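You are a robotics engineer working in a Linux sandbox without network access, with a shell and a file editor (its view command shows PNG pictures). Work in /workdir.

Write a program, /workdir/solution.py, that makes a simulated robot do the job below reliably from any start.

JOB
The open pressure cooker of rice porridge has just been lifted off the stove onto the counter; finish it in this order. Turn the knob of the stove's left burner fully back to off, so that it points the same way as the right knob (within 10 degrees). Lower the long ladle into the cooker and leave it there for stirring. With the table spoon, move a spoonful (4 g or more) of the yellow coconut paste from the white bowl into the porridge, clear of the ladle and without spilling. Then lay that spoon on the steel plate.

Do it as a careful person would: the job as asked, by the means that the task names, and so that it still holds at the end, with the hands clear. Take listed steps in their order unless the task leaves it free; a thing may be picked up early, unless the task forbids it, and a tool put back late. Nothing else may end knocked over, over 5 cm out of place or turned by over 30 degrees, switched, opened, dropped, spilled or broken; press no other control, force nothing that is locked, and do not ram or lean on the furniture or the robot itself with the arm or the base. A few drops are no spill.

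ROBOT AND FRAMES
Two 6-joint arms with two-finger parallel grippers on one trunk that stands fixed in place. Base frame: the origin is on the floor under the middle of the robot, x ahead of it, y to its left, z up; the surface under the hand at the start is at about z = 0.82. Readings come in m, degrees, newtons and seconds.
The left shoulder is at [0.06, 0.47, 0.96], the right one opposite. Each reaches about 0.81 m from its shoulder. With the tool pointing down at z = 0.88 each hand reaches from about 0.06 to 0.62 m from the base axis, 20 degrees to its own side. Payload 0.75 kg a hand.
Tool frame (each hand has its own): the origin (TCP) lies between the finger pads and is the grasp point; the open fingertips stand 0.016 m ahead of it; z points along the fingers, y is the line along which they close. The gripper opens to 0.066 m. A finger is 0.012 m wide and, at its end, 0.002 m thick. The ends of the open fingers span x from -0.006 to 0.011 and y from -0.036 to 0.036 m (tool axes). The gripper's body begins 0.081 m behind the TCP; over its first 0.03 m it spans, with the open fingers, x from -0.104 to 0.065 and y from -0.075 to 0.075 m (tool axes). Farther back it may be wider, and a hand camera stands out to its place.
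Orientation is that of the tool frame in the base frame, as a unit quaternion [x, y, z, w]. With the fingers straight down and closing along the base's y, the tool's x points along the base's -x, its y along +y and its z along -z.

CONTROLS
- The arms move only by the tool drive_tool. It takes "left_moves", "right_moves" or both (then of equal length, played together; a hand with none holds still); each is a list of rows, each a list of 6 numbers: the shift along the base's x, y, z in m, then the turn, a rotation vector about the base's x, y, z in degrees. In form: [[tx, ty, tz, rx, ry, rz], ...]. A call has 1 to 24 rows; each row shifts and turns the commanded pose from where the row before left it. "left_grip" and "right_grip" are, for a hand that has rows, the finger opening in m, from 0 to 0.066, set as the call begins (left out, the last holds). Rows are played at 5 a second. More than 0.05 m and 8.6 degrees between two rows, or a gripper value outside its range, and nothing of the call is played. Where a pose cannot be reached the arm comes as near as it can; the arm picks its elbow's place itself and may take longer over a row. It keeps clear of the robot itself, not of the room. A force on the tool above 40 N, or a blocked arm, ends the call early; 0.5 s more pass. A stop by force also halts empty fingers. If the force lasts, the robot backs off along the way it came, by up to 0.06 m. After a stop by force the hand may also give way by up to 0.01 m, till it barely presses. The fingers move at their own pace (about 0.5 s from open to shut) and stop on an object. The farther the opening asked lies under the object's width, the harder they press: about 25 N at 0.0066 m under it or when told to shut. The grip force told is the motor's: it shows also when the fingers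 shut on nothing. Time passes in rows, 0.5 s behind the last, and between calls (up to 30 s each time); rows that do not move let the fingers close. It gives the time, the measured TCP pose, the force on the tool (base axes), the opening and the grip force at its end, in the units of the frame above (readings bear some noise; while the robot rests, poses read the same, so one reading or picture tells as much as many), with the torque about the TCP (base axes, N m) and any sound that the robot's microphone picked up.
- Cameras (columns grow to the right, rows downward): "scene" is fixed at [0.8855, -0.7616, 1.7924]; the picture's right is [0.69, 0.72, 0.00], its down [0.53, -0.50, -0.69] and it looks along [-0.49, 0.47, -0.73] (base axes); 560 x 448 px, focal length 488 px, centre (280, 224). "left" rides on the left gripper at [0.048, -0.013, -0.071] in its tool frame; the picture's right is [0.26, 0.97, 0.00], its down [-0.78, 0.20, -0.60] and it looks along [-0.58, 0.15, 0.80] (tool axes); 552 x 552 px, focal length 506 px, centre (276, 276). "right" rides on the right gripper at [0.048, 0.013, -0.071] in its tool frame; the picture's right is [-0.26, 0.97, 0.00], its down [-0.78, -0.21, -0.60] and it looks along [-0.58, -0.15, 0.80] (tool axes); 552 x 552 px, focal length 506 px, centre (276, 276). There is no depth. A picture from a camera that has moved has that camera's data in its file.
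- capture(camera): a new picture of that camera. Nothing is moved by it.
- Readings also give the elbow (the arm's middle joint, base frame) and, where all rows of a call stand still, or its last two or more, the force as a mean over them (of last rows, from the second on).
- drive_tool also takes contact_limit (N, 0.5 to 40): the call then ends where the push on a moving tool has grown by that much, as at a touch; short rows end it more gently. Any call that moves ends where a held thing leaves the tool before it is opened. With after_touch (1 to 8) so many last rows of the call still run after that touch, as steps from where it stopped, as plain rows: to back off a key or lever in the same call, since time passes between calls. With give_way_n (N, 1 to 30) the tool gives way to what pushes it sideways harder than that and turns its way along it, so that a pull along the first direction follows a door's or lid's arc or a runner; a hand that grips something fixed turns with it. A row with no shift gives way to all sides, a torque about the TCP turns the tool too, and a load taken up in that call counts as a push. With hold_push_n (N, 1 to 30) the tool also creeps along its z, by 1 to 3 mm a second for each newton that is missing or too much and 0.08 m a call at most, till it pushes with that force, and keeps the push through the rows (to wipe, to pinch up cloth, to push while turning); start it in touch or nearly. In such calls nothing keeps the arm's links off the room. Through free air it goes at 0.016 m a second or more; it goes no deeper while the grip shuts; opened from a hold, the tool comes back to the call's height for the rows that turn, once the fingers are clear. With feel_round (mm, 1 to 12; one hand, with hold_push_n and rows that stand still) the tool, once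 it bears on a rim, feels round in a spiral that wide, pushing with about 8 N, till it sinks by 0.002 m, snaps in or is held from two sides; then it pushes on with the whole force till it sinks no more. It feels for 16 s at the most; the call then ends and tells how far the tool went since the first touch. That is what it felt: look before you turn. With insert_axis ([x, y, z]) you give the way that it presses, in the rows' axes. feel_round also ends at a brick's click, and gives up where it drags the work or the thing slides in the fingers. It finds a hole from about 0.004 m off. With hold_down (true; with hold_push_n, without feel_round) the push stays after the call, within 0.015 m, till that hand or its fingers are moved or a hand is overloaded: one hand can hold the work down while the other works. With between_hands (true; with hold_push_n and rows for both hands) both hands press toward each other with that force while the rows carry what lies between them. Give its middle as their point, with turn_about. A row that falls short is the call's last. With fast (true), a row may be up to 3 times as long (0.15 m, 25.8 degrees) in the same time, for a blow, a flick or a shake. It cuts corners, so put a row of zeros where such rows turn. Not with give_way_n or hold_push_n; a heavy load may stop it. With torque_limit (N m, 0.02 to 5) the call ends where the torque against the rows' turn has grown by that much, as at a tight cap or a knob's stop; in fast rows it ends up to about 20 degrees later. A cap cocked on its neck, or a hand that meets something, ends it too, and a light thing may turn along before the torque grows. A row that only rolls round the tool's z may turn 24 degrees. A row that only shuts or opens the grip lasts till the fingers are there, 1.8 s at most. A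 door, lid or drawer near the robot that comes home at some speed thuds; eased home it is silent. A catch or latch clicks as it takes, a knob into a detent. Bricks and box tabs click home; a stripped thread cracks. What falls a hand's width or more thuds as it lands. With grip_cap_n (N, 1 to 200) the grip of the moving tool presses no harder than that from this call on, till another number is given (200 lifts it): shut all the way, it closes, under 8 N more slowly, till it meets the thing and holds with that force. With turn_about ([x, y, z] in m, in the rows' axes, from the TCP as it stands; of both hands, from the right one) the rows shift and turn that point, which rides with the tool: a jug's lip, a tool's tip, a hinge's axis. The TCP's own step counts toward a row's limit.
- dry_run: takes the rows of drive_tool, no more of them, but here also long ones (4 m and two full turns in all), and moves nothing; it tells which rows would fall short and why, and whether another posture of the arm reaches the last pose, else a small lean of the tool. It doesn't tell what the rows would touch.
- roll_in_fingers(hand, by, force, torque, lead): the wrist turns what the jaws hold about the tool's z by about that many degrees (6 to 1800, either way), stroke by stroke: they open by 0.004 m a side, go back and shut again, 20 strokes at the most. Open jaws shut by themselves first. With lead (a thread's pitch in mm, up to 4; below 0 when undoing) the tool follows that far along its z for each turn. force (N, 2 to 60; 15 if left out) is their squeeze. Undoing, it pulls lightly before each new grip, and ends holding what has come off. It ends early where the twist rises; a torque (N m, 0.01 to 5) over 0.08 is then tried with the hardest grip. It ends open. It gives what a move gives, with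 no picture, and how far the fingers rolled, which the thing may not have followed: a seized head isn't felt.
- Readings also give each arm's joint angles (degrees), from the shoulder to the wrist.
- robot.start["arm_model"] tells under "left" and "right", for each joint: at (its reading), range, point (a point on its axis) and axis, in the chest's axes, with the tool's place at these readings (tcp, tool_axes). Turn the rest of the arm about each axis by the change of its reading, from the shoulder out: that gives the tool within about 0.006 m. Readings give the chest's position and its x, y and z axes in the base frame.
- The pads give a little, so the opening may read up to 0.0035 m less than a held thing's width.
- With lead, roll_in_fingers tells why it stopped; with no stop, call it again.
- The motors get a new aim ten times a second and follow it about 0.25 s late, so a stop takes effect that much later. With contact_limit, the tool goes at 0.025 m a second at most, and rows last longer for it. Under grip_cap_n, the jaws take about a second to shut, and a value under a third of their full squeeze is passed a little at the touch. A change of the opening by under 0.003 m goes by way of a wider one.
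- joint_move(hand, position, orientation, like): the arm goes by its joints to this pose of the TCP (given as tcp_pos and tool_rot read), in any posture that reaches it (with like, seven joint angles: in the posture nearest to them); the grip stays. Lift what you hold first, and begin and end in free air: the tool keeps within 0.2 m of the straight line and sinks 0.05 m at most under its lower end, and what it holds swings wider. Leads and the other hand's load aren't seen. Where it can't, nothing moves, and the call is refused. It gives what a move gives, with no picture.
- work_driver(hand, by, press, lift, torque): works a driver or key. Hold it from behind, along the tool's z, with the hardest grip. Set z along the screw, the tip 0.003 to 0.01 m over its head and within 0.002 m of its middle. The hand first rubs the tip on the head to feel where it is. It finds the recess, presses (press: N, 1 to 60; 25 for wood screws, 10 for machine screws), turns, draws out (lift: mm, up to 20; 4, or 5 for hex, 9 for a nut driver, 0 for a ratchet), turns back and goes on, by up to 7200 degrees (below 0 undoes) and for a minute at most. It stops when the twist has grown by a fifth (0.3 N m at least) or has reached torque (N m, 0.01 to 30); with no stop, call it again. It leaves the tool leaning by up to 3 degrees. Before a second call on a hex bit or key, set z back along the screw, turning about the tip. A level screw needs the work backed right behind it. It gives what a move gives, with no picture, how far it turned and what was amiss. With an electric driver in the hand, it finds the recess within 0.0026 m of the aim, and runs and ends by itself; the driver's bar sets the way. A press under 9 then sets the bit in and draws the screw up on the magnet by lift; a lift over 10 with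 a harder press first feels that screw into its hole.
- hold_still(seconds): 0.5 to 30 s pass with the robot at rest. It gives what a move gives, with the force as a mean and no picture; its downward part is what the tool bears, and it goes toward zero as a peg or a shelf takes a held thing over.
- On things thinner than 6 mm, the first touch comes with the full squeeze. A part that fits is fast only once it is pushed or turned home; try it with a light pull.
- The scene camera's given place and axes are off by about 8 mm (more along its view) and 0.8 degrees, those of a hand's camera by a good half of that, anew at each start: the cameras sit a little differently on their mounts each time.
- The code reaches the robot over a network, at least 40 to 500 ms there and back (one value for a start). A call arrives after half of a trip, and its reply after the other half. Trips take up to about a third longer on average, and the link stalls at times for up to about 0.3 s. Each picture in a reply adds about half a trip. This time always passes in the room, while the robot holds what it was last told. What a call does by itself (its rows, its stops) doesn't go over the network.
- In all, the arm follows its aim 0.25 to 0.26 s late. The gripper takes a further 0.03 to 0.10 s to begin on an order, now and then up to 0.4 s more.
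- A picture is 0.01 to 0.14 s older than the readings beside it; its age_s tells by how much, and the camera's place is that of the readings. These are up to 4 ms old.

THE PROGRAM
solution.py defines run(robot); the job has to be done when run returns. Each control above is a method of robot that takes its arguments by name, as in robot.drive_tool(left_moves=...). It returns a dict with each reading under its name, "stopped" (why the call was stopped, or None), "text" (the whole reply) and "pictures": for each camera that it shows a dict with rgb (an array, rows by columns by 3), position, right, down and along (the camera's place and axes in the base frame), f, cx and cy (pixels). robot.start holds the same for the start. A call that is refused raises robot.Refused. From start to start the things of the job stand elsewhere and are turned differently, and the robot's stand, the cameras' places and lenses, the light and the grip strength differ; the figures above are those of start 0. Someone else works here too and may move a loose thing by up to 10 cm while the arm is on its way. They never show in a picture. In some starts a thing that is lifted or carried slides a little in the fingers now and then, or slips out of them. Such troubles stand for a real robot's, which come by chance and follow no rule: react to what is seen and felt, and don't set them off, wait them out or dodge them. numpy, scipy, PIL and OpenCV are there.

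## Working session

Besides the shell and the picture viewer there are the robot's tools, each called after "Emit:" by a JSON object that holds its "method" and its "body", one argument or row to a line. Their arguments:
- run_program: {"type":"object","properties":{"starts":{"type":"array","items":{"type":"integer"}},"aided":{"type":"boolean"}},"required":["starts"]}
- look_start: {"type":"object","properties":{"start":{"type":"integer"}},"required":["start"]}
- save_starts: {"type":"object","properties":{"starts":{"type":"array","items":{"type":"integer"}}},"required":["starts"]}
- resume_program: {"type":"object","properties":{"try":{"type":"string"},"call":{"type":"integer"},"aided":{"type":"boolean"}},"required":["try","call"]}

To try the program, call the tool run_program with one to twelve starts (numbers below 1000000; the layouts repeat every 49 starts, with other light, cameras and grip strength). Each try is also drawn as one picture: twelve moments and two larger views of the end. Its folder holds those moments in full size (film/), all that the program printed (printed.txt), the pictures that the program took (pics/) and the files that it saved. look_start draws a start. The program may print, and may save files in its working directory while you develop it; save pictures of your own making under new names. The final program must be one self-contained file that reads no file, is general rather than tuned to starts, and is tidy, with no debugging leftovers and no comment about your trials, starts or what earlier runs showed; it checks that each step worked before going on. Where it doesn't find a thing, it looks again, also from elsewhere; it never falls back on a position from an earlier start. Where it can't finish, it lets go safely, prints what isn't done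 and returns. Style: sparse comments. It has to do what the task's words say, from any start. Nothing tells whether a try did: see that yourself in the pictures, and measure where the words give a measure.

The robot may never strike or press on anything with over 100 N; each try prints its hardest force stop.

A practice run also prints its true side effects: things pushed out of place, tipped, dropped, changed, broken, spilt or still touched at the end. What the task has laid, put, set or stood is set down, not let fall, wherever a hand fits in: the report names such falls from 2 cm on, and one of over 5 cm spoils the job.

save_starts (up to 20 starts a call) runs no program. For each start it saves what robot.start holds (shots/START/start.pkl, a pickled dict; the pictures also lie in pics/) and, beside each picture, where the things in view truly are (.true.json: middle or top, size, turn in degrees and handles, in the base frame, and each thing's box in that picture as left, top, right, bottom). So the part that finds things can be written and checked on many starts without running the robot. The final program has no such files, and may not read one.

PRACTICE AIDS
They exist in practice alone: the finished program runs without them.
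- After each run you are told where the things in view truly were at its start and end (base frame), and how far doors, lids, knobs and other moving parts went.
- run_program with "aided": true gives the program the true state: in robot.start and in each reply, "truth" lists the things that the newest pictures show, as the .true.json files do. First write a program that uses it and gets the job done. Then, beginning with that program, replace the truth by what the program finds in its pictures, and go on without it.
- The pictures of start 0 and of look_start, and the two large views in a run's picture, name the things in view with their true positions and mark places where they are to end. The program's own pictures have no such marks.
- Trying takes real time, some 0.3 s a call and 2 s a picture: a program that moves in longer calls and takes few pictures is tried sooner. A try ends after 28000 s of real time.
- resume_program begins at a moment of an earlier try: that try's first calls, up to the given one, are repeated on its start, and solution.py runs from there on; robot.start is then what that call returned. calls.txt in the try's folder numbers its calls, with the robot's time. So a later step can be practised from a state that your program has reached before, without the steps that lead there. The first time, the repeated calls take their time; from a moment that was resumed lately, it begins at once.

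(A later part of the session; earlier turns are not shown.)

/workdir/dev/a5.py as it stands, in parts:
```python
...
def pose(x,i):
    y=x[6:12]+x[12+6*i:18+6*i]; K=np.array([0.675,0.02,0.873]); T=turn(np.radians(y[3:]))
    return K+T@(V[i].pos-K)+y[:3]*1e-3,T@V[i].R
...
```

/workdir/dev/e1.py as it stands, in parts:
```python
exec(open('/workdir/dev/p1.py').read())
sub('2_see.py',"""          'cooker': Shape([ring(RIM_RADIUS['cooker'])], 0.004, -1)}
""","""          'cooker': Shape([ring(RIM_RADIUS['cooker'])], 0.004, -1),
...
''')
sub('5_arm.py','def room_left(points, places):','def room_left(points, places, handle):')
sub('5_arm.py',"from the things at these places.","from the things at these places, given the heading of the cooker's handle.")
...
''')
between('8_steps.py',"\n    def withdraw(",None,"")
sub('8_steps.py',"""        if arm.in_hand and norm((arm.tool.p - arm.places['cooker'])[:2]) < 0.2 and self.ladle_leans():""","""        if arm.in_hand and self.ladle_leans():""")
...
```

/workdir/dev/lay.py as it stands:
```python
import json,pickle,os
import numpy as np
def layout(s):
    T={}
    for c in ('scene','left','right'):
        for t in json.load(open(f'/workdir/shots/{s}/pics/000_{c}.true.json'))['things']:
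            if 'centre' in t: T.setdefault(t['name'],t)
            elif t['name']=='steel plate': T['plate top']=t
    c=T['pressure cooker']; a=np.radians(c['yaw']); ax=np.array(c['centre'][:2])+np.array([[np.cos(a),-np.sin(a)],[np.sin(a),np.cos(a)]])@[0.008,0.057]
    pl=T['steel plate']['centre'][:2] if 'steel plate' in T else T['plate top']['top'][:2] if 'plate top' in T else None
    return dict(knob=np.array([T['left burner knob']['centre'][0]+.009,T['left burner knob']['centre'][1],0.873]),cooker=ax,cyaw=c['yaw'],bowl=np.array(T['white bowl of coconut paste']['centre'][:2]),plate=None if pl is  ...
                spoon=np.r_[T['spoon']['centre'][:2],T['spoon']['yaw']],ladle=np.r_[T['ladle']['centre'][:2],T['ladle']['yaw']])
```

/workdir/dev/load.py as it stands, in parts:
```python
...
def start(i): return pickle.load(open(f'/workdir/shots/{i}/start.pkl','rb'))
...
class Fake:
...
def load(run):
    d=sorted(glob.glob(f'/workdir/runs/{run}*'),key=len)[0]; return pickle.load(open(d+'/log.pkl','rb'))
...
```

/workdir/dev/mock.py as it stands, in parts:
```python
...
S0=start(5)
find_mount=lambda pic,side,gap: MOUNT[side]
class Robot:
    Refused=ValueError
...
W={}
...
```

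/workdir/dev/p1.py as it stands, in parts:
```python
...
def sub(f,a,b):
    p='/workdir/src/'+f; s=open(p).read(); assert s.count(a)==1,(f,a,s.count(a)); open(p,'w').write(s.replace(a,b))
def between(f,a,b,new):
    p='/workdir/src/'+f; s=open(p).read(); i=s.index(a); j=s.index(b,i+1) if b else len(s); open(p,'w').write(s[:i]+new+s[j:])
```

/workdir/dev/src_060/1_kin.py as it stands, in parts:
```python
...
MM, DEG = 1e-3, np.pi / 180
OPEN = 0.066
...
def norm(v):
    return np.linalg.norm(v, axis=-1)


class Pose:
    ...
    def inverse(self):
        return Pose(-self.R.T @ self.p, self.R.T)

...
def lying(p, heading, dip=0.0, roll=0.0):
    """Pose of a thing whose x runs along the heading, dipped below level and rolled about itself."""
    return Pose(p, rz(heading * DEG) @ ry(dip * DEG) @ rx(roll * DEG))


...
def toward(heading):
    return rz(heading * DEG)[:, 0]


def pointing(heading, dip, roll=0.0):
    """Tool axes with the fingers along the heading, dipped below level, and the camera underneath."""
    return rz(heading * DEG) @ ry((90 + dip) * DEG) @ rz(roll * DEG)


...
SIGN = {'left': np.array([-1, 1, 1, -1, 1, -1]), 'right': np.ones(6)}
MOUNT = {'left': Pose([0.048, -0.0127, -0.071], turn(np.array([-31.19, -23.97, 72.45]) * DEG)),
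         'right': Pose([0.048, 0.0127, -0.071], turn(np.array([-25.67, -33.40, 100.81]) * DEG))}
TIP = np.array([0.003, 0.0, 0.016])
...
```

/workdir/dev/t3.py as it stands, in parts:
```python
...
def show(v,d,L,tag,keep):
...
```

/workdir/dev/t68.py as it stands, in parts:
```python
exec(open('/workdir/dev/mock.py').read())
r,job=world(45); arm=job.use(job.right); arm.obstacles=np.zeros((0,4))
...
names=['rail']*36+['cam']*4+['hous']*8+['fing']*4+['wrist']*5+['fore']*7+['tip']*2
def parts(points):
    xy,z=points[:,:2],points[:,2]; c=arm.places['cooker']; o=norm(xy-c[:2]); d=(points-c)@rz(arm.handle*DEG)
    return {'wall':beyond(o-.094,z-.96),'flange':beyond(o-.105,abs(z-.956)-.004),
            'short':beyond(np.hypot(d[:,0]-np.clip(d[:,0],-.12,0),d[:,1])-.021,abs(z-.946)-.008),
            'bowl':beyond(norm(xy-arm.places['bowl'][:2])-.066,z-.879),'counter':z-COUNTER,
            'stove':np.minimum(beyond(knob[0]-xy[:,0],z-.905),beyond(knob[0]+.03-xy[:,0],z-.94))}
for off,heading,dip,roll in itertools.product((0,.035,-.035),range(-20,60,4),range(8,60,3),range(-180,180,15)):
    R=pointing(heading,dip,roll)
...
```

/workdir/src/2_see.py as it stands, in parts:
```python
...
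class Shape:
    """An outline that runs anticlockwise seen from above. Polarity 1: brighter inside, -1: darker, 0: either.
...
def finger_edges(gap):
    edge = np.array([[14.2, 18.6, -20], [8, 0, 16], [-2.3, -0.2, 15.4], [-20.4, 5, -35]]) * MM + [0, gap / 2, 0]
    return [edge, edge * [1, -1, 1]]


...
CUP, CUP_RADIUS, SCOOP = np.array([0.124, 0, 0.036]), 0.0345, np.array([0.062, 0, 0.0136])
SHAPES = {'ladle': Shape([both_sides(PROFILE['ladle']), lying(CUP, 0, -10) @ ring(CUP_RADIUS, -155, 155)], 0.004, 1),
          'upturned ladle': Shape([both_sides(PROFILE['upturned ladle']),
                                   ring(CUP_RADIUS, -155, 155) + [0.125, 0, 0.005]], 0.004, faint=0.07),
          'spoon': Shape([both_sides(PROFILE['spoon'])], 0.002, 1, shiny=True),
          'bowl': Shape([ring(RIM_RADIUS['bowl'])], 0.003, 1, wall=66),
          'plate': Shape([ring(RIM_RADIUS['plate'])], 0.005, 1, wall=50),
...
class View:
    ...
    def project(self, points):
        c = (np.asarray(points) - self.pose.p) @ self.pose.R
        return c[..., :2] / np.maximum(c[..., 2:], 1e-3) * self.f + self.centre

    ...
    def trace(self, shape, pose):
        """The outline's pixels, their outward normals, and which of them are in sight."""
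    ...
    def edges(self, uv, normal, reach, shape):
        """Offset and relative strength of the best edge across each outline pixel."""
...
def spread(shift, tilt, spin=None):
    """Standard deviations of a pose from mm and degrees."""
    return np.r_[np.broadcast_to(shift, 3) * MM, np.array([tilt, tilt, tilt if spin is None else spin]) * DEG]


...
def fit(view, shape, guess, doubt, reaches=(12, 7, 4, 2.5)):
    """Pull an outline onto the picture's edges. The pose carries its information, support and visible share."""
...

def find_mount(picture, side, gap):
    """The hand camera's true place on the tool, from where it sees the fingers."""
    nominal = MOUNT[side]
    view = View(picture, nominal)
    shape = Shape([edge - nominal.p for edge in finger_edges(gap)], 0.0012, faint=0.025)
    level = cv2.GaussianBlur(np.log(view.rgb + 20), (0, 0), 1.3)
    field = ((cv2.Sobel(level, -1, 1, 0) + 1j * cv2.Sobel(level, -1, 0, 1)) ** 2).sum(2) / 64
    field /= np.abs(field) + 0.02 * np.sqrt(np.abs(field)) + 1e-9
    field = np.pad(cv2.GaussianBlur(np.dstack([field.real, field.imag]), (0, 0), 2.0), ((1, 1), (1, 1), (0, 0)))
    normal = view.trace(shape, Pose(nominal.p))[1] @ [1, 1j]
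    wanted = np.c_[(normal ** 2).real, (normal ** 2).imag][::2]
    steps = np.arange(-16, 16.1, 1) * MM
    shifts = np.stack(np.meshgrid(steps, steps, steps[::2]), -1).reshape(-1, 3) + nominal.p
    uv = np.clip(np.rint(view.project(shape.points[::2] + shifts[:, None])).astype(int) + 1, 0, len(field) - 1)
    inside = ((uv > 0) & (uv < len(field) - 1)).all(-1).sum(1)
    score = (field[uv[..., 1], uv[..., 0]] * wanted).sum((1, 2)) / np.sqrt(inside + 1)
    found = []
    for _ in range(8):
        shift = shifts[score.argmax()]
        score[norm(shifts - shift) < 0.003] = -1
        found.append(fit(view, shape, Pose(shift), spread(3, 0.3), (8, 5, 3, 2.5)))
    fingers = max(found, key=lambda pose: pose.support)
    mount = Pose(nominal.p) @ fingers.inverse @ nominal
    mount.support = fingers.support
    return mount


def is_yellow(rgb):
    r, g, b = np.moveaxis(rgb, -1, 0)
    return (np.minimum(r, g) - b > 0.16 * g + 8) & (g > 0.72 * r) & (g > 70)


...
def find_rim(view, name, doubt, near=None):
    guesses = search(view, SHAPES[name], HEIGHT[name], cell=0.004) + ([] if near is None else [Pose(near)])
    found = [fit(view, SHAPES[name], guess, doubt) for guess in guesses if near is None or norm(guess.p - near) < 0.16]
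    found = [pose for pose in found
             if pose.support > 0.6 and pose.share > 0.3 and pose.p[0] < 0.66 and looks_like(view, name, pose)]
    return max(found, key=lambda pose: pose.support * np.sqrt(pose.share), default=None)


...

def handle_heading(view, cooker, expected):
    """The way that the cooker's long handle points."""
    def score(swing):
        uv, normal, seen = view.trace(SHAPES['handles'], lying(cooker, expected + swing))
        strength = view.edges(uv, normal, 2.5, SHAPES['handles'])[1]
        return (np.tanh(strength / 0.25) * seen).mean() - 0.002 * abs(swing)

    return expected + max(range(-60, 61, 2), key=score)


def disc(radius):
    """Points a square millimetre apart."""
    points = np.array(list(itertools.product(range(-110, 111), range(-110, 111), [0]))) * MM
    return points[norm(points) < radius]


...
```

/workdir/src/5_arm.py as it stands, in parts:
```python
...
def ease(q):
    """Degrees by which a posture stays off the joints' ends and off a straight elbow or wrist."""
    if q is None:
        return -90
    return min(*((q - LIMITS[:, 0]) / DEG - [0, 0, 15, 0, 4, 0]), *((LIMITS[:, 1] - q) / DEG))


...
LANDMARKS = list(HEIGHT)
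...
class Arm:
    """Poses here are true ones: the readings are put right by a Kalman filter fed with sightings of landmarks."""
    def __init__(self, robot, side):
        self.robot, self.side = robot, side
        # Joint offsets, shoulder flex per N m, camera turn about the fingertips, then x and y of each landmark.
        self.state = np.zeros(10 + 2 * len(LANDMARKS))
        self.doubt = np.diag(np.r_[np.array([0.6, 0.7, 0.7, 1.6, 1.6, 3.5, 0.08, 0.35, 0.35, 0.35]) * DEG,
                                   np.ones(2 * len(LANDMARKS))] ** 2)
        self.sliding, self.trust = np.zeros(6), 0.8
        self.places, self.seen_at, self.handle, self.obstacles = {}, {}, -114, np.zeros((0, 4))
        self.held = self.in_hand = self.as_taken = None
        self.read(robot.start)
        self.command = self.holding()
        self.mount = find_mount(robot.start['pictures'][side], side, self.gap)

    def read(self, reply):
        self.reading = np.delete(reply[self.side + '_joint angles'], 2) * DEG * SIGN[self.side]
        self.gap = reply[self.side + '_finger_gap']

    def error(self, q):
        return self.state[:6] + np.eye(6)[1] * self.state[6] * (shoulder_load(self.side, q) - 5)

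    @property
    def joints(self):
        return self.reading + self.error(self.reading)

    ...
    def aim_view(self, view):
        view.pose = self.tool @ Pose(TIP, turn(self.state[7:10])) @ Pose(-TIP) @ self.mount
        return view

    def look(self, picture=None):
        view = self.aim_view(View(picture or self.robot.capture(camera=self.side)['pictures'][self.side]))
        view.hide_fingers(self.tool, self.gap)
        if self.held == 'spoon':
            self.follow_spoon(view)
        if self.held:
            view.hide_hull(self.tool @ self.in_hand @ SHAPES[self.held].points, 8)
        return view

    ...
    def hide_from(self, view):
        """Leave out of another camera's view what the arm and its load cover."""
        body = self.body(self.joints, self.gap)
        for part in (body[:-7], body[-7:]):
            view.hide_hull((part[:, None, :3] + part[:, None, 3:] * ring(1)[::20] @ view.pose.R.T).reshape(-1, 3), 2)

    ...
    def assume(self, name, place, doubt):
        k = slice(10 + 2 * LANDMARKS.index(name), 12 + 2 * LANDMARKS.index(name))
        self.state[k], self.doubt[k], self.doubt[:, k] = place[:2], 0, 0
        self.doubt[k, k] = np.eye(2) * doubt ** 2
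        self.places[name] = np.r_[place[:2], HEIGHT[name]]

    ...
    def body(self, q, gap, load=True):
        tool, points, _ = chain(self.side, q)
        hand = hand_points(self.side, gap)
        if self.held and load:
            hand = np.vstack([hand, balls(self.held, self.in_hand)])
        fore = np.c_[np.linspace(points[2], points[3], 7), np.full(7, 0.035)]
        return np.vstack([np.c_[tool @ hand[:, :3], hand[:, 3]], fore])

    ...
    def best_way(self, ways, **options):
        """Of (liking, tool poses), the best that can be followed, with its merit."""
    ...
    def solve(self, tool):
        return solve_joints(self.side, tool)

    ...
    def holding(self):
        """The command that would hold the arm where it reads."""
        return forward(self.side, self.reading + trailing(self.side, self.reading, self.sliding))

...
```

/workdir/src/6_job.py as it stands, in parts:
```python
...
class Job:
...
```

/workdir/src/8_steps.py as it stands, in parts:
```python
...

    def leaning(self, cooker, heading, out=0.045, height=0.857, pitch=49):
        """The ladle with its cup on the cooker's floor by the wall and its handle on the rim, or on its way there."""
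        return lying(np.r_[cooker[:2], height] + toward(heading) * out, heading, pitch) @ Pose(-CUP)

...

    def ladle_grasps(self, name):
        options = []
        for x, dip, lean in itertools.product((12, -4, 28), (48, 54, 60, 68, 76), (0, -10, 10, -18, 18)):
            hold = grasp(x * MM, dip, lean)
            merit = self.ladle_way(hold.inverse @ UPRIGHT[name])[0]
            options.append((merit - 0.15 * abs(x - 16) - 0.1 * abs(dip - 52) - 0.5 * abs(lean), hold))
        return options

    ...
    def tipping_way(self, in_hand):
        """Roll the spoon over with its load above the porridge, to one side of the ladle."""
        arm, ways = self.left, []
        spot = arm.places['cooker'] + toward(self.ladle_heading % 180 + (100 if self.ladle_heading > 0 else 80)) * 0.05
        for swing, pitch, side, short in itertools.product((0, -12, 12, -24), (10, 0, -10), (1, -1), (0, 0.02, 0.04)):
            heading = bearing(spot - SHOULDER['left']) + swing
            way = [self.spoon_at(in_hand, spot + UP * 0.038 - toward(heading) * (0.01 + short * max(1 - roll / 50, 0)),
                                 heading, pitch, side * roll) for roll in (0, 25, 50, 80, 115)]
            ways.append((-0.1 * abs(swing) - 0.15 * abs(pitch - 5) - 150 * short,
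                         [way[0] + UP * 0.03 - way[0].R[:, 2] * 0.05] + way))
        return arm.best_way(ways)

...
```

View /workdir/dev/m0.png

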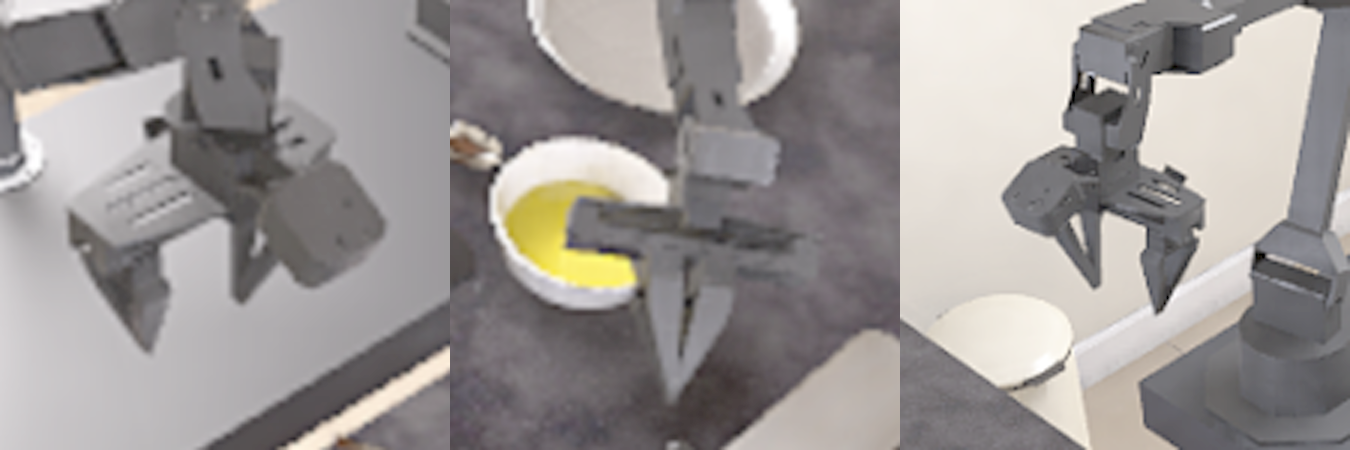

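```bash
cd /workdir; sed -i 's/d=(points-c)@/d=(points[:,:3]-c)@/' dev/t68.py; python3 dev/t68.py
```

```text
all
   -9.8 (-4, 20, 15, -0.035, 'rail/wall') [ 40.  63.  44. -79.  42. 108.]
   -11.5 (56, 41, 45, -0.035, 'wrist/flange') [22. 58. 38. 36. 46. -6.]
   -12.0 (4, 35, -90, 0.035, 'cam/wall') [ 33.  57.  42. -42.  37. -37.]
   -12.1 (48, 44, 30, -0.035, 'wrist/flange') [24. 56. 42. 26. 41. -7.]
   -12.4 (-12, 17, -60, 0, 'rail/bowl') [ 40.  64.  47. -85.  49.  42.]
   -12.4 (-12, 23, -60, 0, 'wrist/short') [ 39.  63.  44. -74.  48.  32.]
   -12.5 (-12, 23, -75, 0, 'rail/bowl') [ 39.  63.  44. -74.  48.  18.]
shut
   -12.4 (-12, 17, -60, 0, 'rail/bowl') [ 40.  64.  47. -85.  49.  42.]
   -12.4 (-12, 23, -60, 0, 'wrist/short') [ 39.  63.  44. -74.  48.  32.]
   -12.5 (-12, 23, -75, 0, 'rail/bowl') [ 39.  63.  44. -74.  48.  18.]
   -12.8 (-12, 20, -60, 0, 'rail/bowl') [ 40.  63.  45. -79.  49.  38.]
   -13.3 (-8, 20, -60, 0, 'rail/bowl') [ 39.  60.  52. -84.  44.  41.]
   -13.4 (-8, 17, -60, 0, 'rail/bowl') [ 39.  61.  53. -89.  44.  47.]
   -16.2 (-12, 23, -105, 0, 'cam/wall') [ 39.  63.  44. -74.  48. -12.]
steep
   -11.5 (56, 41, 45, -0.035, 'wrist/flange') [22. 58. 38. 36. 46. -6.]
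   -12.1 (48, 44, 30, -0.035, 'wrist/flange') [24. 56. 42. 26. 41. -7.]
   -12.9 (32, 50, 0, -0.035, 'wrist/flange') [29. 57. 40.  3. 43. -4.]
   -12.9 (44, 44, 30, -0.035, 'rail/wall') [25. 55. 43. 22. 39. -0.]
   -12.9 (36, 47, 15, -0.035, 'wrist/flange') [28. 56. 42.  9. 39.  2.]
   -13.0 (52, 41, 45, -0.035, 'rail/wall') [23. 57. 41. 33. 42. -1.]
   -13.4 (40, 47, 15, -0.035, 'wrist/flange') [27. 56. 43. 14. 40. -5.]
steep shut
   -17.6 (12, 47, -15, 0, 'wrist/flange') [ 31.  57.  41. -19.  42.  13.]
   -18.4 (4, 44, -15, 0, 'wrist/short') [ 33.  58.  41. -30.  43.  29.]
   -18.7 (4, 44, -30, 0, 'wrist/short') [ 33.  58.  41. -30.  43.  14.]
   -19.0 (4, 44, -45, 0, 'wrist/short') [ 33.  58.  41. -30.  43.  -1.]
   -19.3 (16, 47, -15, 0, 'wrist/flange') [ 30.  56.  43. -15.  40.   6.]
   -19.5 (24, 47, 0, 0, 'wrist/flange') [28. 55. 45. -4. 37.  6.]
   -19.5 (20, 47, 0, 0, 'wrist/flange') [29. 55. 44. -9. 38. 14.]
```

```bash
cd /workdir; cp -r src dev/src_066; cat > dev/e2.py <<'EOF'
exec(open('/workdir/dev/p1.py').read())
between('2_see.py', 'def find_mount(', 'def is_yellow', '''def edge_field(view):
    """Direction of the edge at each pixel, however faint, as a vector at twice its angle."""
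    level = cv2.GaussianBlur(np.log(view.rgb + 20), (0, 0), 1.3)
    field = ((cv2.Sobel(level, -1, 1, 0) + 1j * cv2.Sobel(level, -1, 0, 1)) ** 2).sum(2) / 64
    field /= np.abs(field) + 0.02 * np.sqrt(np.abs(field)) + 1e-9
    return cv2.GaussianBlur(np.dstack([field.real, field.imag]), (0, 0), 2.0)


def find_mount(pictures, side):
    """The hand camera's true place on the tool, from where it sees the open fingers."""
    nominal = MOUNT[side]
    views = [View(picture, nominal) for picture in pictures]
    shape = Shape([edge - nominal.p for edge in finger_edges(OPEN)], 0.0012, faint=0.025)
    field = np.pad(sum(map(edge_field, views)), ((1, 1), (1, 1), (0, 0)))
    normal = views[0].trace(shape, Pose(nominal.p))[1] @ [1, 1j]
    wanted = np.c_[(normal ** 2).real, (normal ** 2).imag][::2]
    steps = np.arange(-16, 16.1, 1) * MM
    shifts = np.stack(np.meshgrid(steps, steps, steps[::2]), -1).reshape(-1, 3) + nominal.p
    uv = np.clip(np.rint(views[0].project(shape.points[::2] + shifts[:, None])).astype(int) + 1, 0, len(field) - 1)
    inside = ((uv > 0) & (uv < len(field) - 1)).all(-1).sum(1)
    score = (field[uv[..., 1], uv[..., 0]] * wanted).sum((1, 2)) / np.sqrt(inside + 1)
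    found = []
    for _ in range(8):
        shift = shifts[score.argmax()]
        score[norm(shifts - shift) < 0.003] = -1
        found.append([fit(view, shape, Pose(shift), spread(3, 0.3), (8, 5, 3, 2.5)) for view in views])
    best = max(found, key=lambda fits: sum(pose.support for pose in fits))
    return Pose(nominal.p) @ max(best, key=lambda pose: pose.support).inverse @ nominal


''')
between('5_arm.py', "        # Joint offsets, shoulder flex", "    def read(self", '''        self.sliding, self.trust = np.zeros(6), 0.8
        self.places, self.seen_at, self.handle, self.obstacles = {}, {}, None, np.zeros((0, 4))
        self.held = self.in_hand = self.as_taken = None
        self.mount, self.finger_pictures = MOUNT[side], []
        self.forget()
        self.read(robot.start)
        self.command = self.holding()

    def forget(self):
        # Joint offsets, shoulder flex per N m, camera turn about the fingertips, then x and y of each landmark.
        self.state = np.zeros(10 + 2 * len(LANDMARKS))
        self.doubt = np.diag(np.r_[np.array([0.6, 0.7, 0.7, 1.6, 1.6, 3.5, 0.08, 0.35, 0.35, 0.35]) * DEG,
                                   np.ones(2 * len(LANDMARKS))] ** 2)
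        for name, place in self.places.items():
            self.assume(name, place, 0.03)

''')
sub('5_arm.py', """    def look(self, picture=None):
        view = self.aim_view(View(picture or self.robot.capture(camera=self.side)['pictures'][self.side]))
""", """    def calibrate(self, picture):
        \"\"\"A finger can blend into one background, so the first few pictures are pooled.\"\"\"
        self.finger_pictures.append(picture)
        before, self.mount = self.mount, find_mount(self.finger_pictures, self.side)
        if norm(self.mount.p - before.p) > 0.003:
            self.forget()

    def look(self, picture=None):
        picture = picture or self.robot.capture(camera=self.side)['pictures'][self.side]
        if len(self.finger_pictures) < 4 and self.gap > OPEN - 0.001:
            self.calibrate(picture)
        view = self.aim_view(View(picture))
""")
EOF
python3 dev/e2.py; cat > dev/t67.py <<'EOF'
exec(open('/workdir/dev/load.py').read())
import os
from multiprocessing import Pool
def pic(f): return dict(json.load(open(f[:-3]+'json')),rgb=cv2.imread(f)[...,::-1])
def one(d):
    out=[]
    for side in ('left','right'):
        F=sorted(glob.glob(f'{d}/pics/*_{side}.png'))[:4]
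        if len(F)<4: continue
        M=[find_mount([pic(f) for f in F[:k]],side) for k in (1,2,3,4)]
        out.append((os.path.basename(d),side,np.array([(m.p-MOUNT[side].p)*1e3 for m in M])))
    return out
if __name__=='__main__':
    cv2.setNumThreads(1); t0=time.time()
    D=[d for g in sys.argv[1:] for d in sorted(glob.glob(f'/workdir/runs/{g}*'))]
    with Pool(2) as p: R=sum(p.map(one,D),[])
    old={(n,s):np.median(P,0) for n,s,P,S in pickle.load(open('/workdir/dev/mounts.pkl','rb'))}
    for n,side,P in R:
        if np.abs(P-old.get((n,side),P[-1])).max()>1.0: print(n,side,P.round(1).tolist(),old.get((n,side)))
    print(len(R),time.time()-t0)
EOF
OMP_NUM_THREADS=1 OPENBLAS_NUM_THREADS=1 python3 dev/t67.py 055 056 059 060 061 064 066
```

```text
056_start6 left [[-5.4, 1.9, 6.9], [-5.4, 1.9, 6.9], [-5.4, 2.3, 7.9], [-5.4, 2.3, 7.8]] [-5.4  2.3  7.9]
061_start70 right [[1.7, -1.1, -1.6], [5.0, 2.7, -9.2], [5.1, 2.7, -10.0], [5.1, 2.6, -9.4]] [ 5.   2.6 -9.1]
124 105.24270987510681
```

```bash
cd /workdir; cat > dev/t69.py <<'EOF'
exec(open('/workdir/dev/load.py').read())
import os
def pic(f): return dict(json.load(open(f[:-3]+'json')),rgb=cv2.imread(f)[...,::-1])
def scores(view,cooker):
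    def score(h):
        uv, normal, seen = view.trace(SHAPES['handles'], lying(cooker, h))
        strength = view.edges(uv, normal, 2.5, SHAPES['handles'])[1]
        return (np.tanh(strength / 0.25) * seen).mean()
    H=np.arange(-180,180,2); return H,np.array([score(h) for h in H])
R=[]
for i in list(range(49))+[90,94,143]:
    S=start(i); l=layout(i); view=View(S['pictures']['scene'])
    for side in SIGN:
        a=Arm(Fake([(0,0,S)]),side); a.hide_from(view)
    pose=find_rim(view,'cooker',spread([30,30,12],2),np.r_[l['cooker'],.96])
    if pose is None: print(i,'no cooker'); continue
    H,s=scores(view,pose.p); d=(H-l['cyaw']+114+180)%360-180
    near=abs(d)<10; far=abs(d)>20
    R.append((s[near].max()-s[far].max(),i,d[s.argmax()],round(s[near].max(),2),round(s[far].max(),2),d[far][s[far].argmax()]))
for r in sorted(R)[:16]: print(np.round(r,2).tolist())
print([r for r in R if r[1] in (41,90)])
EOF
python3 dev/t69.py
```

```text
[0.0, 1.0, 1.0, 0.54, 0.54, -115.0]
[0.04, 17.0, 2.0, 0.66, 0.62, -164.0]
[0.06, 35.0, -2.0, 0.58, 0.53, -112.0]
[0.06, 47.0, 2.0, 0.66, 0.6, -154.0]
[0.07, 15.0, 2.0, 0.62, 0.55, -150.0]
[0.08, 19.0, 2.0, 0.57, 0.49, -128.0]
[0.09, 22.0, 0.0, 0.49, 0.4, -180.0]
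[0.09, 143.0, 1.0, 0.55, 0.45, -153.0]
[0.1, 30.0, 2.0, 0.64, 0.55, -158.0]
[0.12, 13.0, 1.0, 0.58, 0.46, -107.0]
[0.13, 21.0, 4.0, 0.66, 0.53, -160.0]
[0.15, 11.0, 2.0, 0.71, 0.56, -160.0]
[0.16, 18.0, 2.0, 0.72, 0.56, -162.0]
[0.17, 45.0, 1.0, 0.57, 0.4, -179.0]
[0.17, 23.0, 2.0, 0.7, 0.52, -160.0]
[0.18, 94.0, 1.0, 0.57, 0.39, -179.0]
[(np.float32(0.2459172), 41, np.float64(0.0), np.float32(0.62), np.float32(0.37), np.float64(-44.0)), (np.float32(0.23635244), 90, np.float64(0.0), np.float32(0.72), np.float32(0.48), np.float64(-52.0))]
```

```bash
cd /workdir; python3 - <<'EOF'
s=open('dev/t69.py').read()
s=s.replace("return (np.tanh(strength / 0.25) * seen).mean()","""x,y=SHAPES['handles'].points[:,:2].T; v=np.tanh(strength / 0.25) * seen
        parts=[v[(x>0)&(y>0)].mean(),v[(x>0)&(y<0)].mean(),v[x<0].mean()]
        return eval(sys.argv[1])""").replace('[:16]','[:5]').replace("print([r for r in R if r[1] in (41,90)])","print([np.round(r,2).tolist() for r in R if r[1] in (41,90)])")
open('dev/t69b.py','w').write(s)
EOF
python3 dev/t69b.py 'np.prod(parts)**(1/3)' & python3 dev/t69b.py '(min(parts[:2])*2+parts[2])/3' > dev/a.txt; wait; cat dev/a.txt
```

```text
[0.01, 17.0, 4.0, 0.62, 0.62, -164.0]
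[0.07, 30.0, 2.0, 0.63, 0.56, -158.0]
[0.08, 15.0, 2.0, 0.63, 0.55, -160.0]
[0.09, 19.0, 2.0, 0.58, 0.49, -166.0]
[0.09, 47.0, 0.0, 0.67, 0.58, -154.0]
[[0.28, 41.0, 2.0, 0.6, 0.32, 24.0], [0.26, 90.0, 0.0, 0.67, 0.4, -50.0]]
[0.03, 17.0, 6.0, 0.57, 0.54, -164.0]
[0.04, 30.0, 2.0, 0.59, 0.54, -158.0]
[0.09, 11.0, 2.0, 0.58, 0.49, -160.0]
[0.09, 1.0, 1.0, 0.52, 0.43, -113.0]
[0.1, 21.0, -2.0, 0.57, 0.47, -158.0]
[[0.25, 41.0, 0.0, 0.56, 0.31, -40.0], [0.25, 90.0, 0.0, 0.67, 0.41, -50.0]]
```

```bash
cd /workdir; cat > dev/e2.py <<'EOF'
exec(open('/workdir/dev/p1.py').read())
between('2_see.py', 'def handle_heading(', 'def disc', '''def handle_heading(view, cooker, expected):
    """The way that the cooker's long handle points: both its sides and the short handle have to show."""
    x, y = SHAPES['handles'].points[:, :2].T

    def score(swing):
        uv, normal, seen = view.trace(SHAPES['handles'], lying(cooker, expected + swing))
        edge = np.tanh(view.edges(uv, normal, 2.5, SHAPES['handles'])[1] / 0.25) * seen
        parts = [edge[part].mean() for part in ((x > 0) & (y > 0), (x > 0) & (y < 0), x < 0)]
        return np.cbrt(np.prod(parts)) - 0.001 * abs(swing)

    return expected + max(range(-180, 180, 2), key=score)


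''')
sub('5_arm.py', "{}, {}, None, np.zeros((0, 4))", "{}, {}, -130, np.zeros((0, 4))")
between('8_steps.py', "    def leaning(", "    def ladle_grasps", '''    def leaning(self, cooker, heading, out=0.045, height=0.857, pitch=49, roll=0):
        """The ladle with its cup on the cooker's floor by the wall and its handle on the rim, or on its way there."""
        return lying(np.r_[cooker[:2], height] + toward(heading) * out, heading, pitch, roll) @ Pose(-CUP)

    def ladle_way(self, in_hand):
        """Rolled a little to one side, the ladle can be lowered farther from the shoulder."""
        arm, ways = self.right, []
        for heading, roll in itertools.product(range(-10, 101, 10), (0, 12, -12, 24, -24)):
            way = [self.leaning(arm.places['cooker'], heading, *stage, roll=roll) @ in_hand.inverse
                   for stage in ((0, 1.03, 15), (0.022, 0.955, 33), (0.04, 0.885, 49), ())]
            ways.append((-0.15 * abs(heading - 48) - 0.3 * abs(roll), way))
        return arm.best_way(ways, but='cooker')

''')
sub('8_steps.py', "toward(self.ladle_heading % 180 + (100 if self.ladle_heading > 0 else 80))", "toward(self.ladle_heading + 100)")
EOF
python3 dev/e2.py; python3 - <<'EOF'
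s=open('/workdir/dev/mock.py').read()
s=s.replace("find_mount=lambda pic,side,gap: MOUNT[side]\n","")
s+="""
_way=Job.ladle_way
_put=Job.approach
def approach(self,arm,name,plan):
    w=_put(self,arm,name,plan)
    if arm.held=='ladle': e=w[-1]@arm.in_hand; W['notes'].append(f"ladle h{e.heading:.0f} r{e.roll:.0f} hold {arm.in_hand.inverse.roll:.0f} ease {min(ease(arm.solve(t)) for t in w):.0f}")
    return w
Job.approach=approach
"""
open('/workdir/dev/mock.py','w').write(s)
EOF
python3 dev/t18.py 41 0 4 13 20 31 39 43 5 & 
cat > dev/t70.py <<'EOF'
src=open('/workdir/dev/t68.py').read()
exec(src[:src.index('for off,heading')])
B=[]
for off,heading,dip,roll in itertools.product((0,),range(-24,60,4),range(5,60,3),range(-120,121,15)):
    R=pointing(heading,dip,roll)
    Q=[arm.solve(Pose(knob+np.array(p)*MM-R@(TIP+[0,off,0]),R)) for p in ((-21,-15,-5),(-21,-2,-12))]
    if any(q is None for q in Q): continue
    B.append(((heading,dip,roll),Q[0]/DEG,np.vstack([arm.body(q,0) for q in Q])))
P=dict(arm.places); A=np.array([b for *_,b in B]); n=A.shape[1]
for what,d in (('bowl',(0,0)),('bowl',(0,.04)),('bowl',(0,.3)),('cooker',(0,-.02)),('cooker',(0,-.04)),('cooker',(-.04,0)),('cooker',(-.028,-.028))):
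    arm.places=dict(P); arm.places[what]=P[what]+np.r_[d,0]
    F=A.reshape(-1,4); G=parts(F); K=list(G); g=(np.array([G[k] for k in K])-F[:,3]).reshape(len(K),-1,n); c=g.min((0,2))
    print(what,d,[(round(c[i]*1e3),B[i][0],K[g[:,i].min(1).argmin()],names[g[:,i].min(0).argmin()%(n//2)],B[i][1][1:3].round().tolist()) for i in np.argsort(-c)[:3]])
EOF
python3 dev/t70.py > dev/a.txt; wait; cat dev/a.txt
```

```text
41 ok 114 ['ladle h60 r-24 hold -167 ease 6', 'rel ladle', 'out [20.  0.]', 'out [20.  0.]', 'rel spoon'] 2.7
0 ok 133 ['ladle h50 r0 hold -180 ease 22', 'rel ladle', 'out [ 9. 29.]', 'rel spoon', 'rel spoon'] 2.6
4 ok 112 ['ladle h50 r-0 hold 180 ease 13', 'rel ladle', 'rel spoon'] 1.9
13 ok 143 ['ladle h50 r-0 hold -180 ease 5', 'rel ladle', 'rel spoon', 'rel spoon'] 2.6
20 ok 111 ['ladle h50 r0 hold -180 ease 13', 'rel ladle', 'rel spoon'] 1.6
31 ok 138 ['ladle h50 r-0 hold -180 ease 29', 'rel ladle', 'rel spoon', 'rel spoon'] 2.4
39 ok 138 ['ladle h50 r-0 hold -167 ease 37', 'rel ladle', 'out [-1.  0.]', 'rel spoon', 'rel spoon'] 2.3
43 ok 111 ['ladle h50 r-0 hold 180 ease 28', 'rel ladle', 'out [33.  6.]', 'out [33.  6.]', 'rel spoon'] 1.6
5 ok 112 ['out [-28.  28.]', 'out [-28.  28.]', 'ladle h50 r-0 hold 180 ease 29', 'rel ladle', 'rel spoon'] 3.1
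bowl (0, 0) [(-13, (-12, 17, -90), 'wall', 'cam', [64.0, 46.0]), (-13, (-12, 14, -90), 'wall', 'cam', [65.0, 47.0]), (-13, (-12, 20, -90), 'bowl', 'rail', [64.0, 45.0])]
bowl (0, 0.04) [(-4, (-12, 20, -60), 'short', 'wrist', [64.0, 45.0]), (-8, (-12, 17, -60), 'wall', 'rail', [64.0, 46.0]), (-10, (-12, 23, -75), 'wall', 'cam', [64.0, 43.0])]
bowl (0, 0.3) [(-4, (-12, 20, -60), 'short', 'wrist', [64.0, 45.0]), (-8, (-12, 17, -60), 'wall', 'rail', [64.0, 46.0]), (-10, (-12, 23, -75), 'wall', 'cam', [64.0, 43.0])]
cooker (0, -0.02) [(-5, (-12, 29, -105), 'bowl', 'hous', [64.0, 39.0]), (-5, (-12, 29, -60), 'short', 'rail', [64.0, 38.0]), (-7, (-8, 23, -45), 'bowl', 'rail', [60.0, 50.0])]
cooker (0, -0.04) [(5, (-12, 32, -15), 'bowl', 'rail', [64.0, 36.0]), (4, (-8, 38, 0), 'short', 'wrist', [63.0, 35.0]), (4, (-8, 38, -15), 'wall', 'rail', [63.0, 35.0])]
cooker (-0.04, 0) [(7, (12, 50, 0), 'flange', 'wrist', [61.0, 33.0]), (7, (12, 50, -15), 'short', 'wrist', [61.0, 33.0]), (7, (12, 50, -30), 'short', 'wrist', [61.0, 33.0])]
cooker (-0.028, -0.028) [(6, (32, 50, -15), 'flange', 'wrist', [59.0, 37.0]), (6, (32, 50, 0), 'flange', 'wrist', [59.0, 37.0]), (6, (32, 50, -30), 'flange', 'wrist', [58.0, 38.0])]
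```

```bash
cd /workdir; ls src; wc -l src/*.py; cat src/*.py > solution.py; python -m py_compile solution.py && echo ok; awk 'length>120' solution.py | wc -l; python -m pyflakes solution.py 2>&1 | head
```

```text
1_kin.py
2_see.py
3_knob.py
5_arm.py
6_job.py
7_pick.py
8_steps.py
9_run.py
  156 src/1_kin.py
  362 src/2_see.py
   97 src/3_knob.py
  401 src/5_arm.py
  166 src/6_job.py
  193 src/7_pick.py
  171 src/8_steps.py
   16 src/9_run.py
 1562 total
ok
0
python3.13: No module named pyflakes
```

```bash
cd /workdir; cat src/6_job.py src/9_run.py
```

```text
# ---------------------------------------------------------------- the job

HOME = {'left': Pose([0.3, 0.36, 1.1], pointing(-20, 85)), 'right': Pose([0.3, -0.42, 1.12], pointing(10, 85))}
LOOK_AT = {'left': [(0.29, 0.11), (0.3, -0.06), (0.3, 0.3), (0.43, 0.05), (0.43, 0.3)],
           'right': [(0.3, -0.39), (0.28, -0.16), (0.32, -0.58), (0.44, -0.42), (0.32, 0.02)]}
SPOONFUL, ATTEMPTS = 4.5, 6


def grasp(x, dip, lean=0):
    """Tool pose in a utensil's frame with the fingertips on the counter beside its handle."""
    R = rx(lean * DEG) @ pointing(0, dip)
    return Pose([x, 0, 0] - R @ [0.01 if dip < 90 else -0.005, 0, 0.016], R)


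def standing(tool, level, gap=0.028):
    """The tool pose raised or lowered so that its lower fingertip is at this level."""
    tips = tool @ [(x, y * (gap / 2 + 0.002), 0.016) for x in (0.01, -0.005) for y in (-1, 1)]
    return tool + UP * (level - tips[:, 2].min())


def resting(name, pose):
    """A sighted pose as a utensil can lie: level, or the spoon rolled onto one side of its bowl."""
    return lying(pose.p, pose.heading, 0, 15 * np.sign(pose.roll) * (name == 'spoon' and abs(pose.roll) > 7))


class Job:
    def __init__(self, robot):
        self.robot = robot
        self.left, self.right = Arm(robot, 'left'), Arm(robot, 'right')
        pictures = robot.start['pictures']
        self.left.survey(self.left.look(pictures['left']), 'bowl', 'plate', 'knob')
        self.right.survey(self.right.look(pictures['right']), 'cooker')
        self.overseen, self.lay_at, self.lost_at = {}, {'left': [], 'right': []}, np.zeros(3)
        self.in_cooker, self.ladle_heading, self.ladle_lay, self.added = np.zeros((0, 4)), 50, 'ladle', 0
        for name in ('cooker', 'bowl'):
            self.oversee(name, pictures['scene'])

    def other(self, arm):
        return self.right if arm is self.left else self.left

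    def oversee(self, name, picture=None):
        """Follow a vessel with the scene camera, which tells a move better than a place. Gives whether it is seen."""
        view = View(picture or self.robot.capture(camera='scene')['pictures']['scene'])
        arms, before = (self.left, self.right), self.overseen.get(name)
        for arm in arms:
            arm.hide_from(view)
        near = next((arm.places[name] for arm in arms if name in arm.places), None) if before is None else before
        pose = find_rim(view, name, spread([30, 30, 12], 2), near)
        if pose is None:
            return False
        place = self.overseen[name] = view.on_plane(view.project(pose.p), UP * HEIGHT[name])
        moved = before is not None and norm(place - before) > 0.012
        for arm in arms:
            known = arm.places.get(name)
            if known is None:
                arm.assume(name, place, 0.03)
            elif moved and norm(known - before) < norm(known - place) + 0.01:
                arm.assume(name, known + place - before, 0.006)
        if name == 'cooker' and (before is None or moved):
            self.left.handle = self.right.handle = handle_heading(view, pose.p, self.left.handle)
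        return True

    def use(self, arm):
        other = self.other(arm)
        for name, place in other.places.items():
            newer = other.seen_at.get(name, 0) > arm.seen_at.get(name, 0)
            if name not in arm.places or newer and norm(place - arm.places[name]) > 0.04:
                arm.assume(name, place, 0.03)
        arm.mind(other, self.in_cooker + np.r_[arm.places.get('cooker', np.zeros(3)), 0])
        return arm

    def park(self, arm):
        if norm(arm.tool.p - HOME[arm.side].p) > 0.03:
            self.use(arm).travel(HOME[arm.side], grip=None if arm.held else OPEN)

    # ---- the knob

    def knob_posture(self):
        """Heading, dip and roll of the fingers that keep the hand off the bowl and the stove, and the elbow bent."""
        arm, postures = self.left, []
        for short in (0, 0.008, 0.016, 0.03):
            knob = arm.places['knob'] + short * np.array([-0.6, 0.6, 0.5])
            for heading, dip, roll in itertools.product(range(-52, -19, 4), range(14, 42, 3), (-45, -20, 0)):
                R = pointing(heading, dip, roll)
                q, other = (arm.solve(Pose(knob + np.array(point) * MM - R @ TIP, R))
                            for point in ((-21, -16, -7), (-17, 22, 2)))
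                if q is not None and abs(q[3]) < 105 * DEG and q[4] > 8 * DEG:
                    _, _, elbow, forearm, wrist, _ = q / DEG
                    clear = min(arm.clearance(q, 0, False), arm.clearance(other, 0, False)) / MM
                    merit = (2 * min(clear - 5, 1.3 * (elbow - 39), 4) + 0.15 * min(wrist, 20) + 0.1 * min(elbow, 55)
                             + 0.12 * dip - 0.12 * abs(roll + 18) - 0.25 * abs(heading + 24)
                             - 0.05 * max(abs(forearm), 30))
                    postures.append((merit, q, (heading, dip, roll)))
            if postures:
                return max(postures, key=lambda entry: entry[0])[1:]
        raise Trouble('the knob is out of reach')

    def dial_view(self, heading, dip, roll, back=0.0):
        """A pose to read the dial from, with the wrist as nearly as in the strokes as there is room for."""
        views = []
        distances = back + np.array([0, 0.02, 0.04, 0.07, 0.11])
        for steeper, farther in itertools.product((0, 3, -3, 7, -7, 13, 22), distances):
            R = pointing(heading, max(dip + 5, 35) + steeper, roll)
            views.append((-0.5 * abs(steeper) - 120 * farther,
                          [Pose(self.left.places['knob'] - R @ [-0.004 - 0.3 * farther, 0.01, 0.084 + farther], R)]))
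        return self.planned(self.left.best_way(views), 'knob')[0]

    def planned(self, plan, what):
        if plan[1] is None:
            raise Trouble(f'the {what} is out of reach')
        return plan[1]

    def find_knob(self):
        arm = self.use(self.left)
        for back, side in ((85, 0), (140, 0.1), (170, -0.1), (140, 0.25), (200, 0)):
            R = pointing(-30, min(40 + 0.22 * back, 70))
            spot = arm.places.get('knob', [0.66, side, HEIGHT['knob']])
            tips = spot + np.array([-54 - back, 20 + 0.5 * back, 38 + 0.6 * back]) * MM
            if arm.clearance(arm.solve(Pose(tips - R @ TIP, R))) > 0.02:
                arm.travel(Pose(tips - R @ TIP, R))
                if 'knob' in arm.survey(arm.look(), 'bowl', 'knob'):
                    arm.assume('knob', arm.places['knob'], 0.012)
                    return
                arm.places.pop('knob', None)
        raise Trouble('the knob is not to be seen')

    def stroke_knob(self, dial, posture, heading, deeper):
        """Shut fingers press the fin's right end down, then its left end over to upright. Gives the reason for a stop.

        The push to the right keeps its distance from the shoulder: the arm gives way sideways, hardly lengthways."""
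        arm, y = self.left, -12 + 8 * np.tan(max(heading, -48) * DEG)
        z = np.clip(24 - 0.48 * dial.angle, 0, 15)
        down = [(-29, y + 2, 26), (-20, y, 16), (-19, y, 4), (-20, y, -8), (-21, y, -14), (-22, y + 1, -14),
                (-25, y + 1, 12), (-31, y + 5, 31), (-32, 16, 32), (-31, 35, 26)]
        across = [(-28, 33, z + 10), (-22, 24, z), (-19, 17, z), (-19, 12, 5 + 0.7 * z), (-21, 7, 11 + 0.3 * z),
                  (-23, 2, 15), (-26, -4, 16), (-27, -5, 16), (-36, 3, 20), (-44, 14, 36)]
        path = [arm.with_tips_at(posture, dial.p + np.add(point, [deeper, 0, 0]) * MM)
                for point in (down if dial.angle > 55 else [(-35, 35, 30)]) + across]
        stop = arm.play(arm.sweep(arm.joints, path[0]) + path[1:], grip=0)
        for _ in range(3):
            if norm(arm.tool @ TIP - dial.p) < 0.045:
                arm.move(arm.tool + [-0.018, 0.008, 0.018])
        return stop

    def turn_knob_off(self):
        arm, deeper, before, stop = self.left, 0, 360, None
        self.find_knob()
        posture, angles = self.knob_posture()
        arm.travel(self.dial_view(*angles))
        for attempt in range(12):
            dial = arm.survey(arm.look(), 'knob').get('knob')
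            if dial is None or dial.angle is None:
                swing = (8, 16, 0)[attempt % 3]
                arm.travel(self.dial_view(angles[0] + swing, angles[1] + 6, 0, 0.015 + 0.008 * attempt))
                continue
            if abs(dial.angle) < 6:
                arm.move(arm.tool + [-0.04, 0.025, 0.045])
                return
            viewed = posture
            if attempt < 2:
                posture, angles = self.knob_posture()
            if abs(posture[3] - viewed[3]) < 25 * DEG:
                deeper = np.clip(deeper + (-2 if stop else 2.5 * (dial.angle > before - 12)), -4, 6)
                before, stop = dial.angle, self.stroke_knob(dial, posture, angles[0], deeper)
            arm.play(arm.sweep(arm.joints, arm.solve(self.dial_view(*angles))), grip=OPEN)
        raise Trouble('the knob does not come to OFF')


def run(robot):
    job = Job(robot)
    steps = {'turn the left burner off': job.turn_knob_off, 'put the ladle in the cooker': job.put_ladle,
             'add the paste to the porridge': job.add_paste, 'lay the spoon on the plate': job.lay_spoon}
    try:
        for name, step in list(steps.items()):
            job.persist(step)
            del steps[name]
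    except (Trouble, robot.Refused) as why:
        print(f'Stopped: {why}. Not done: {"; ".join(steps)}.')
    try:
        job.withdraw()
    except (Trouble, robot.Refused) as why:
        print(f'The hands are not clear: {why}.')
```

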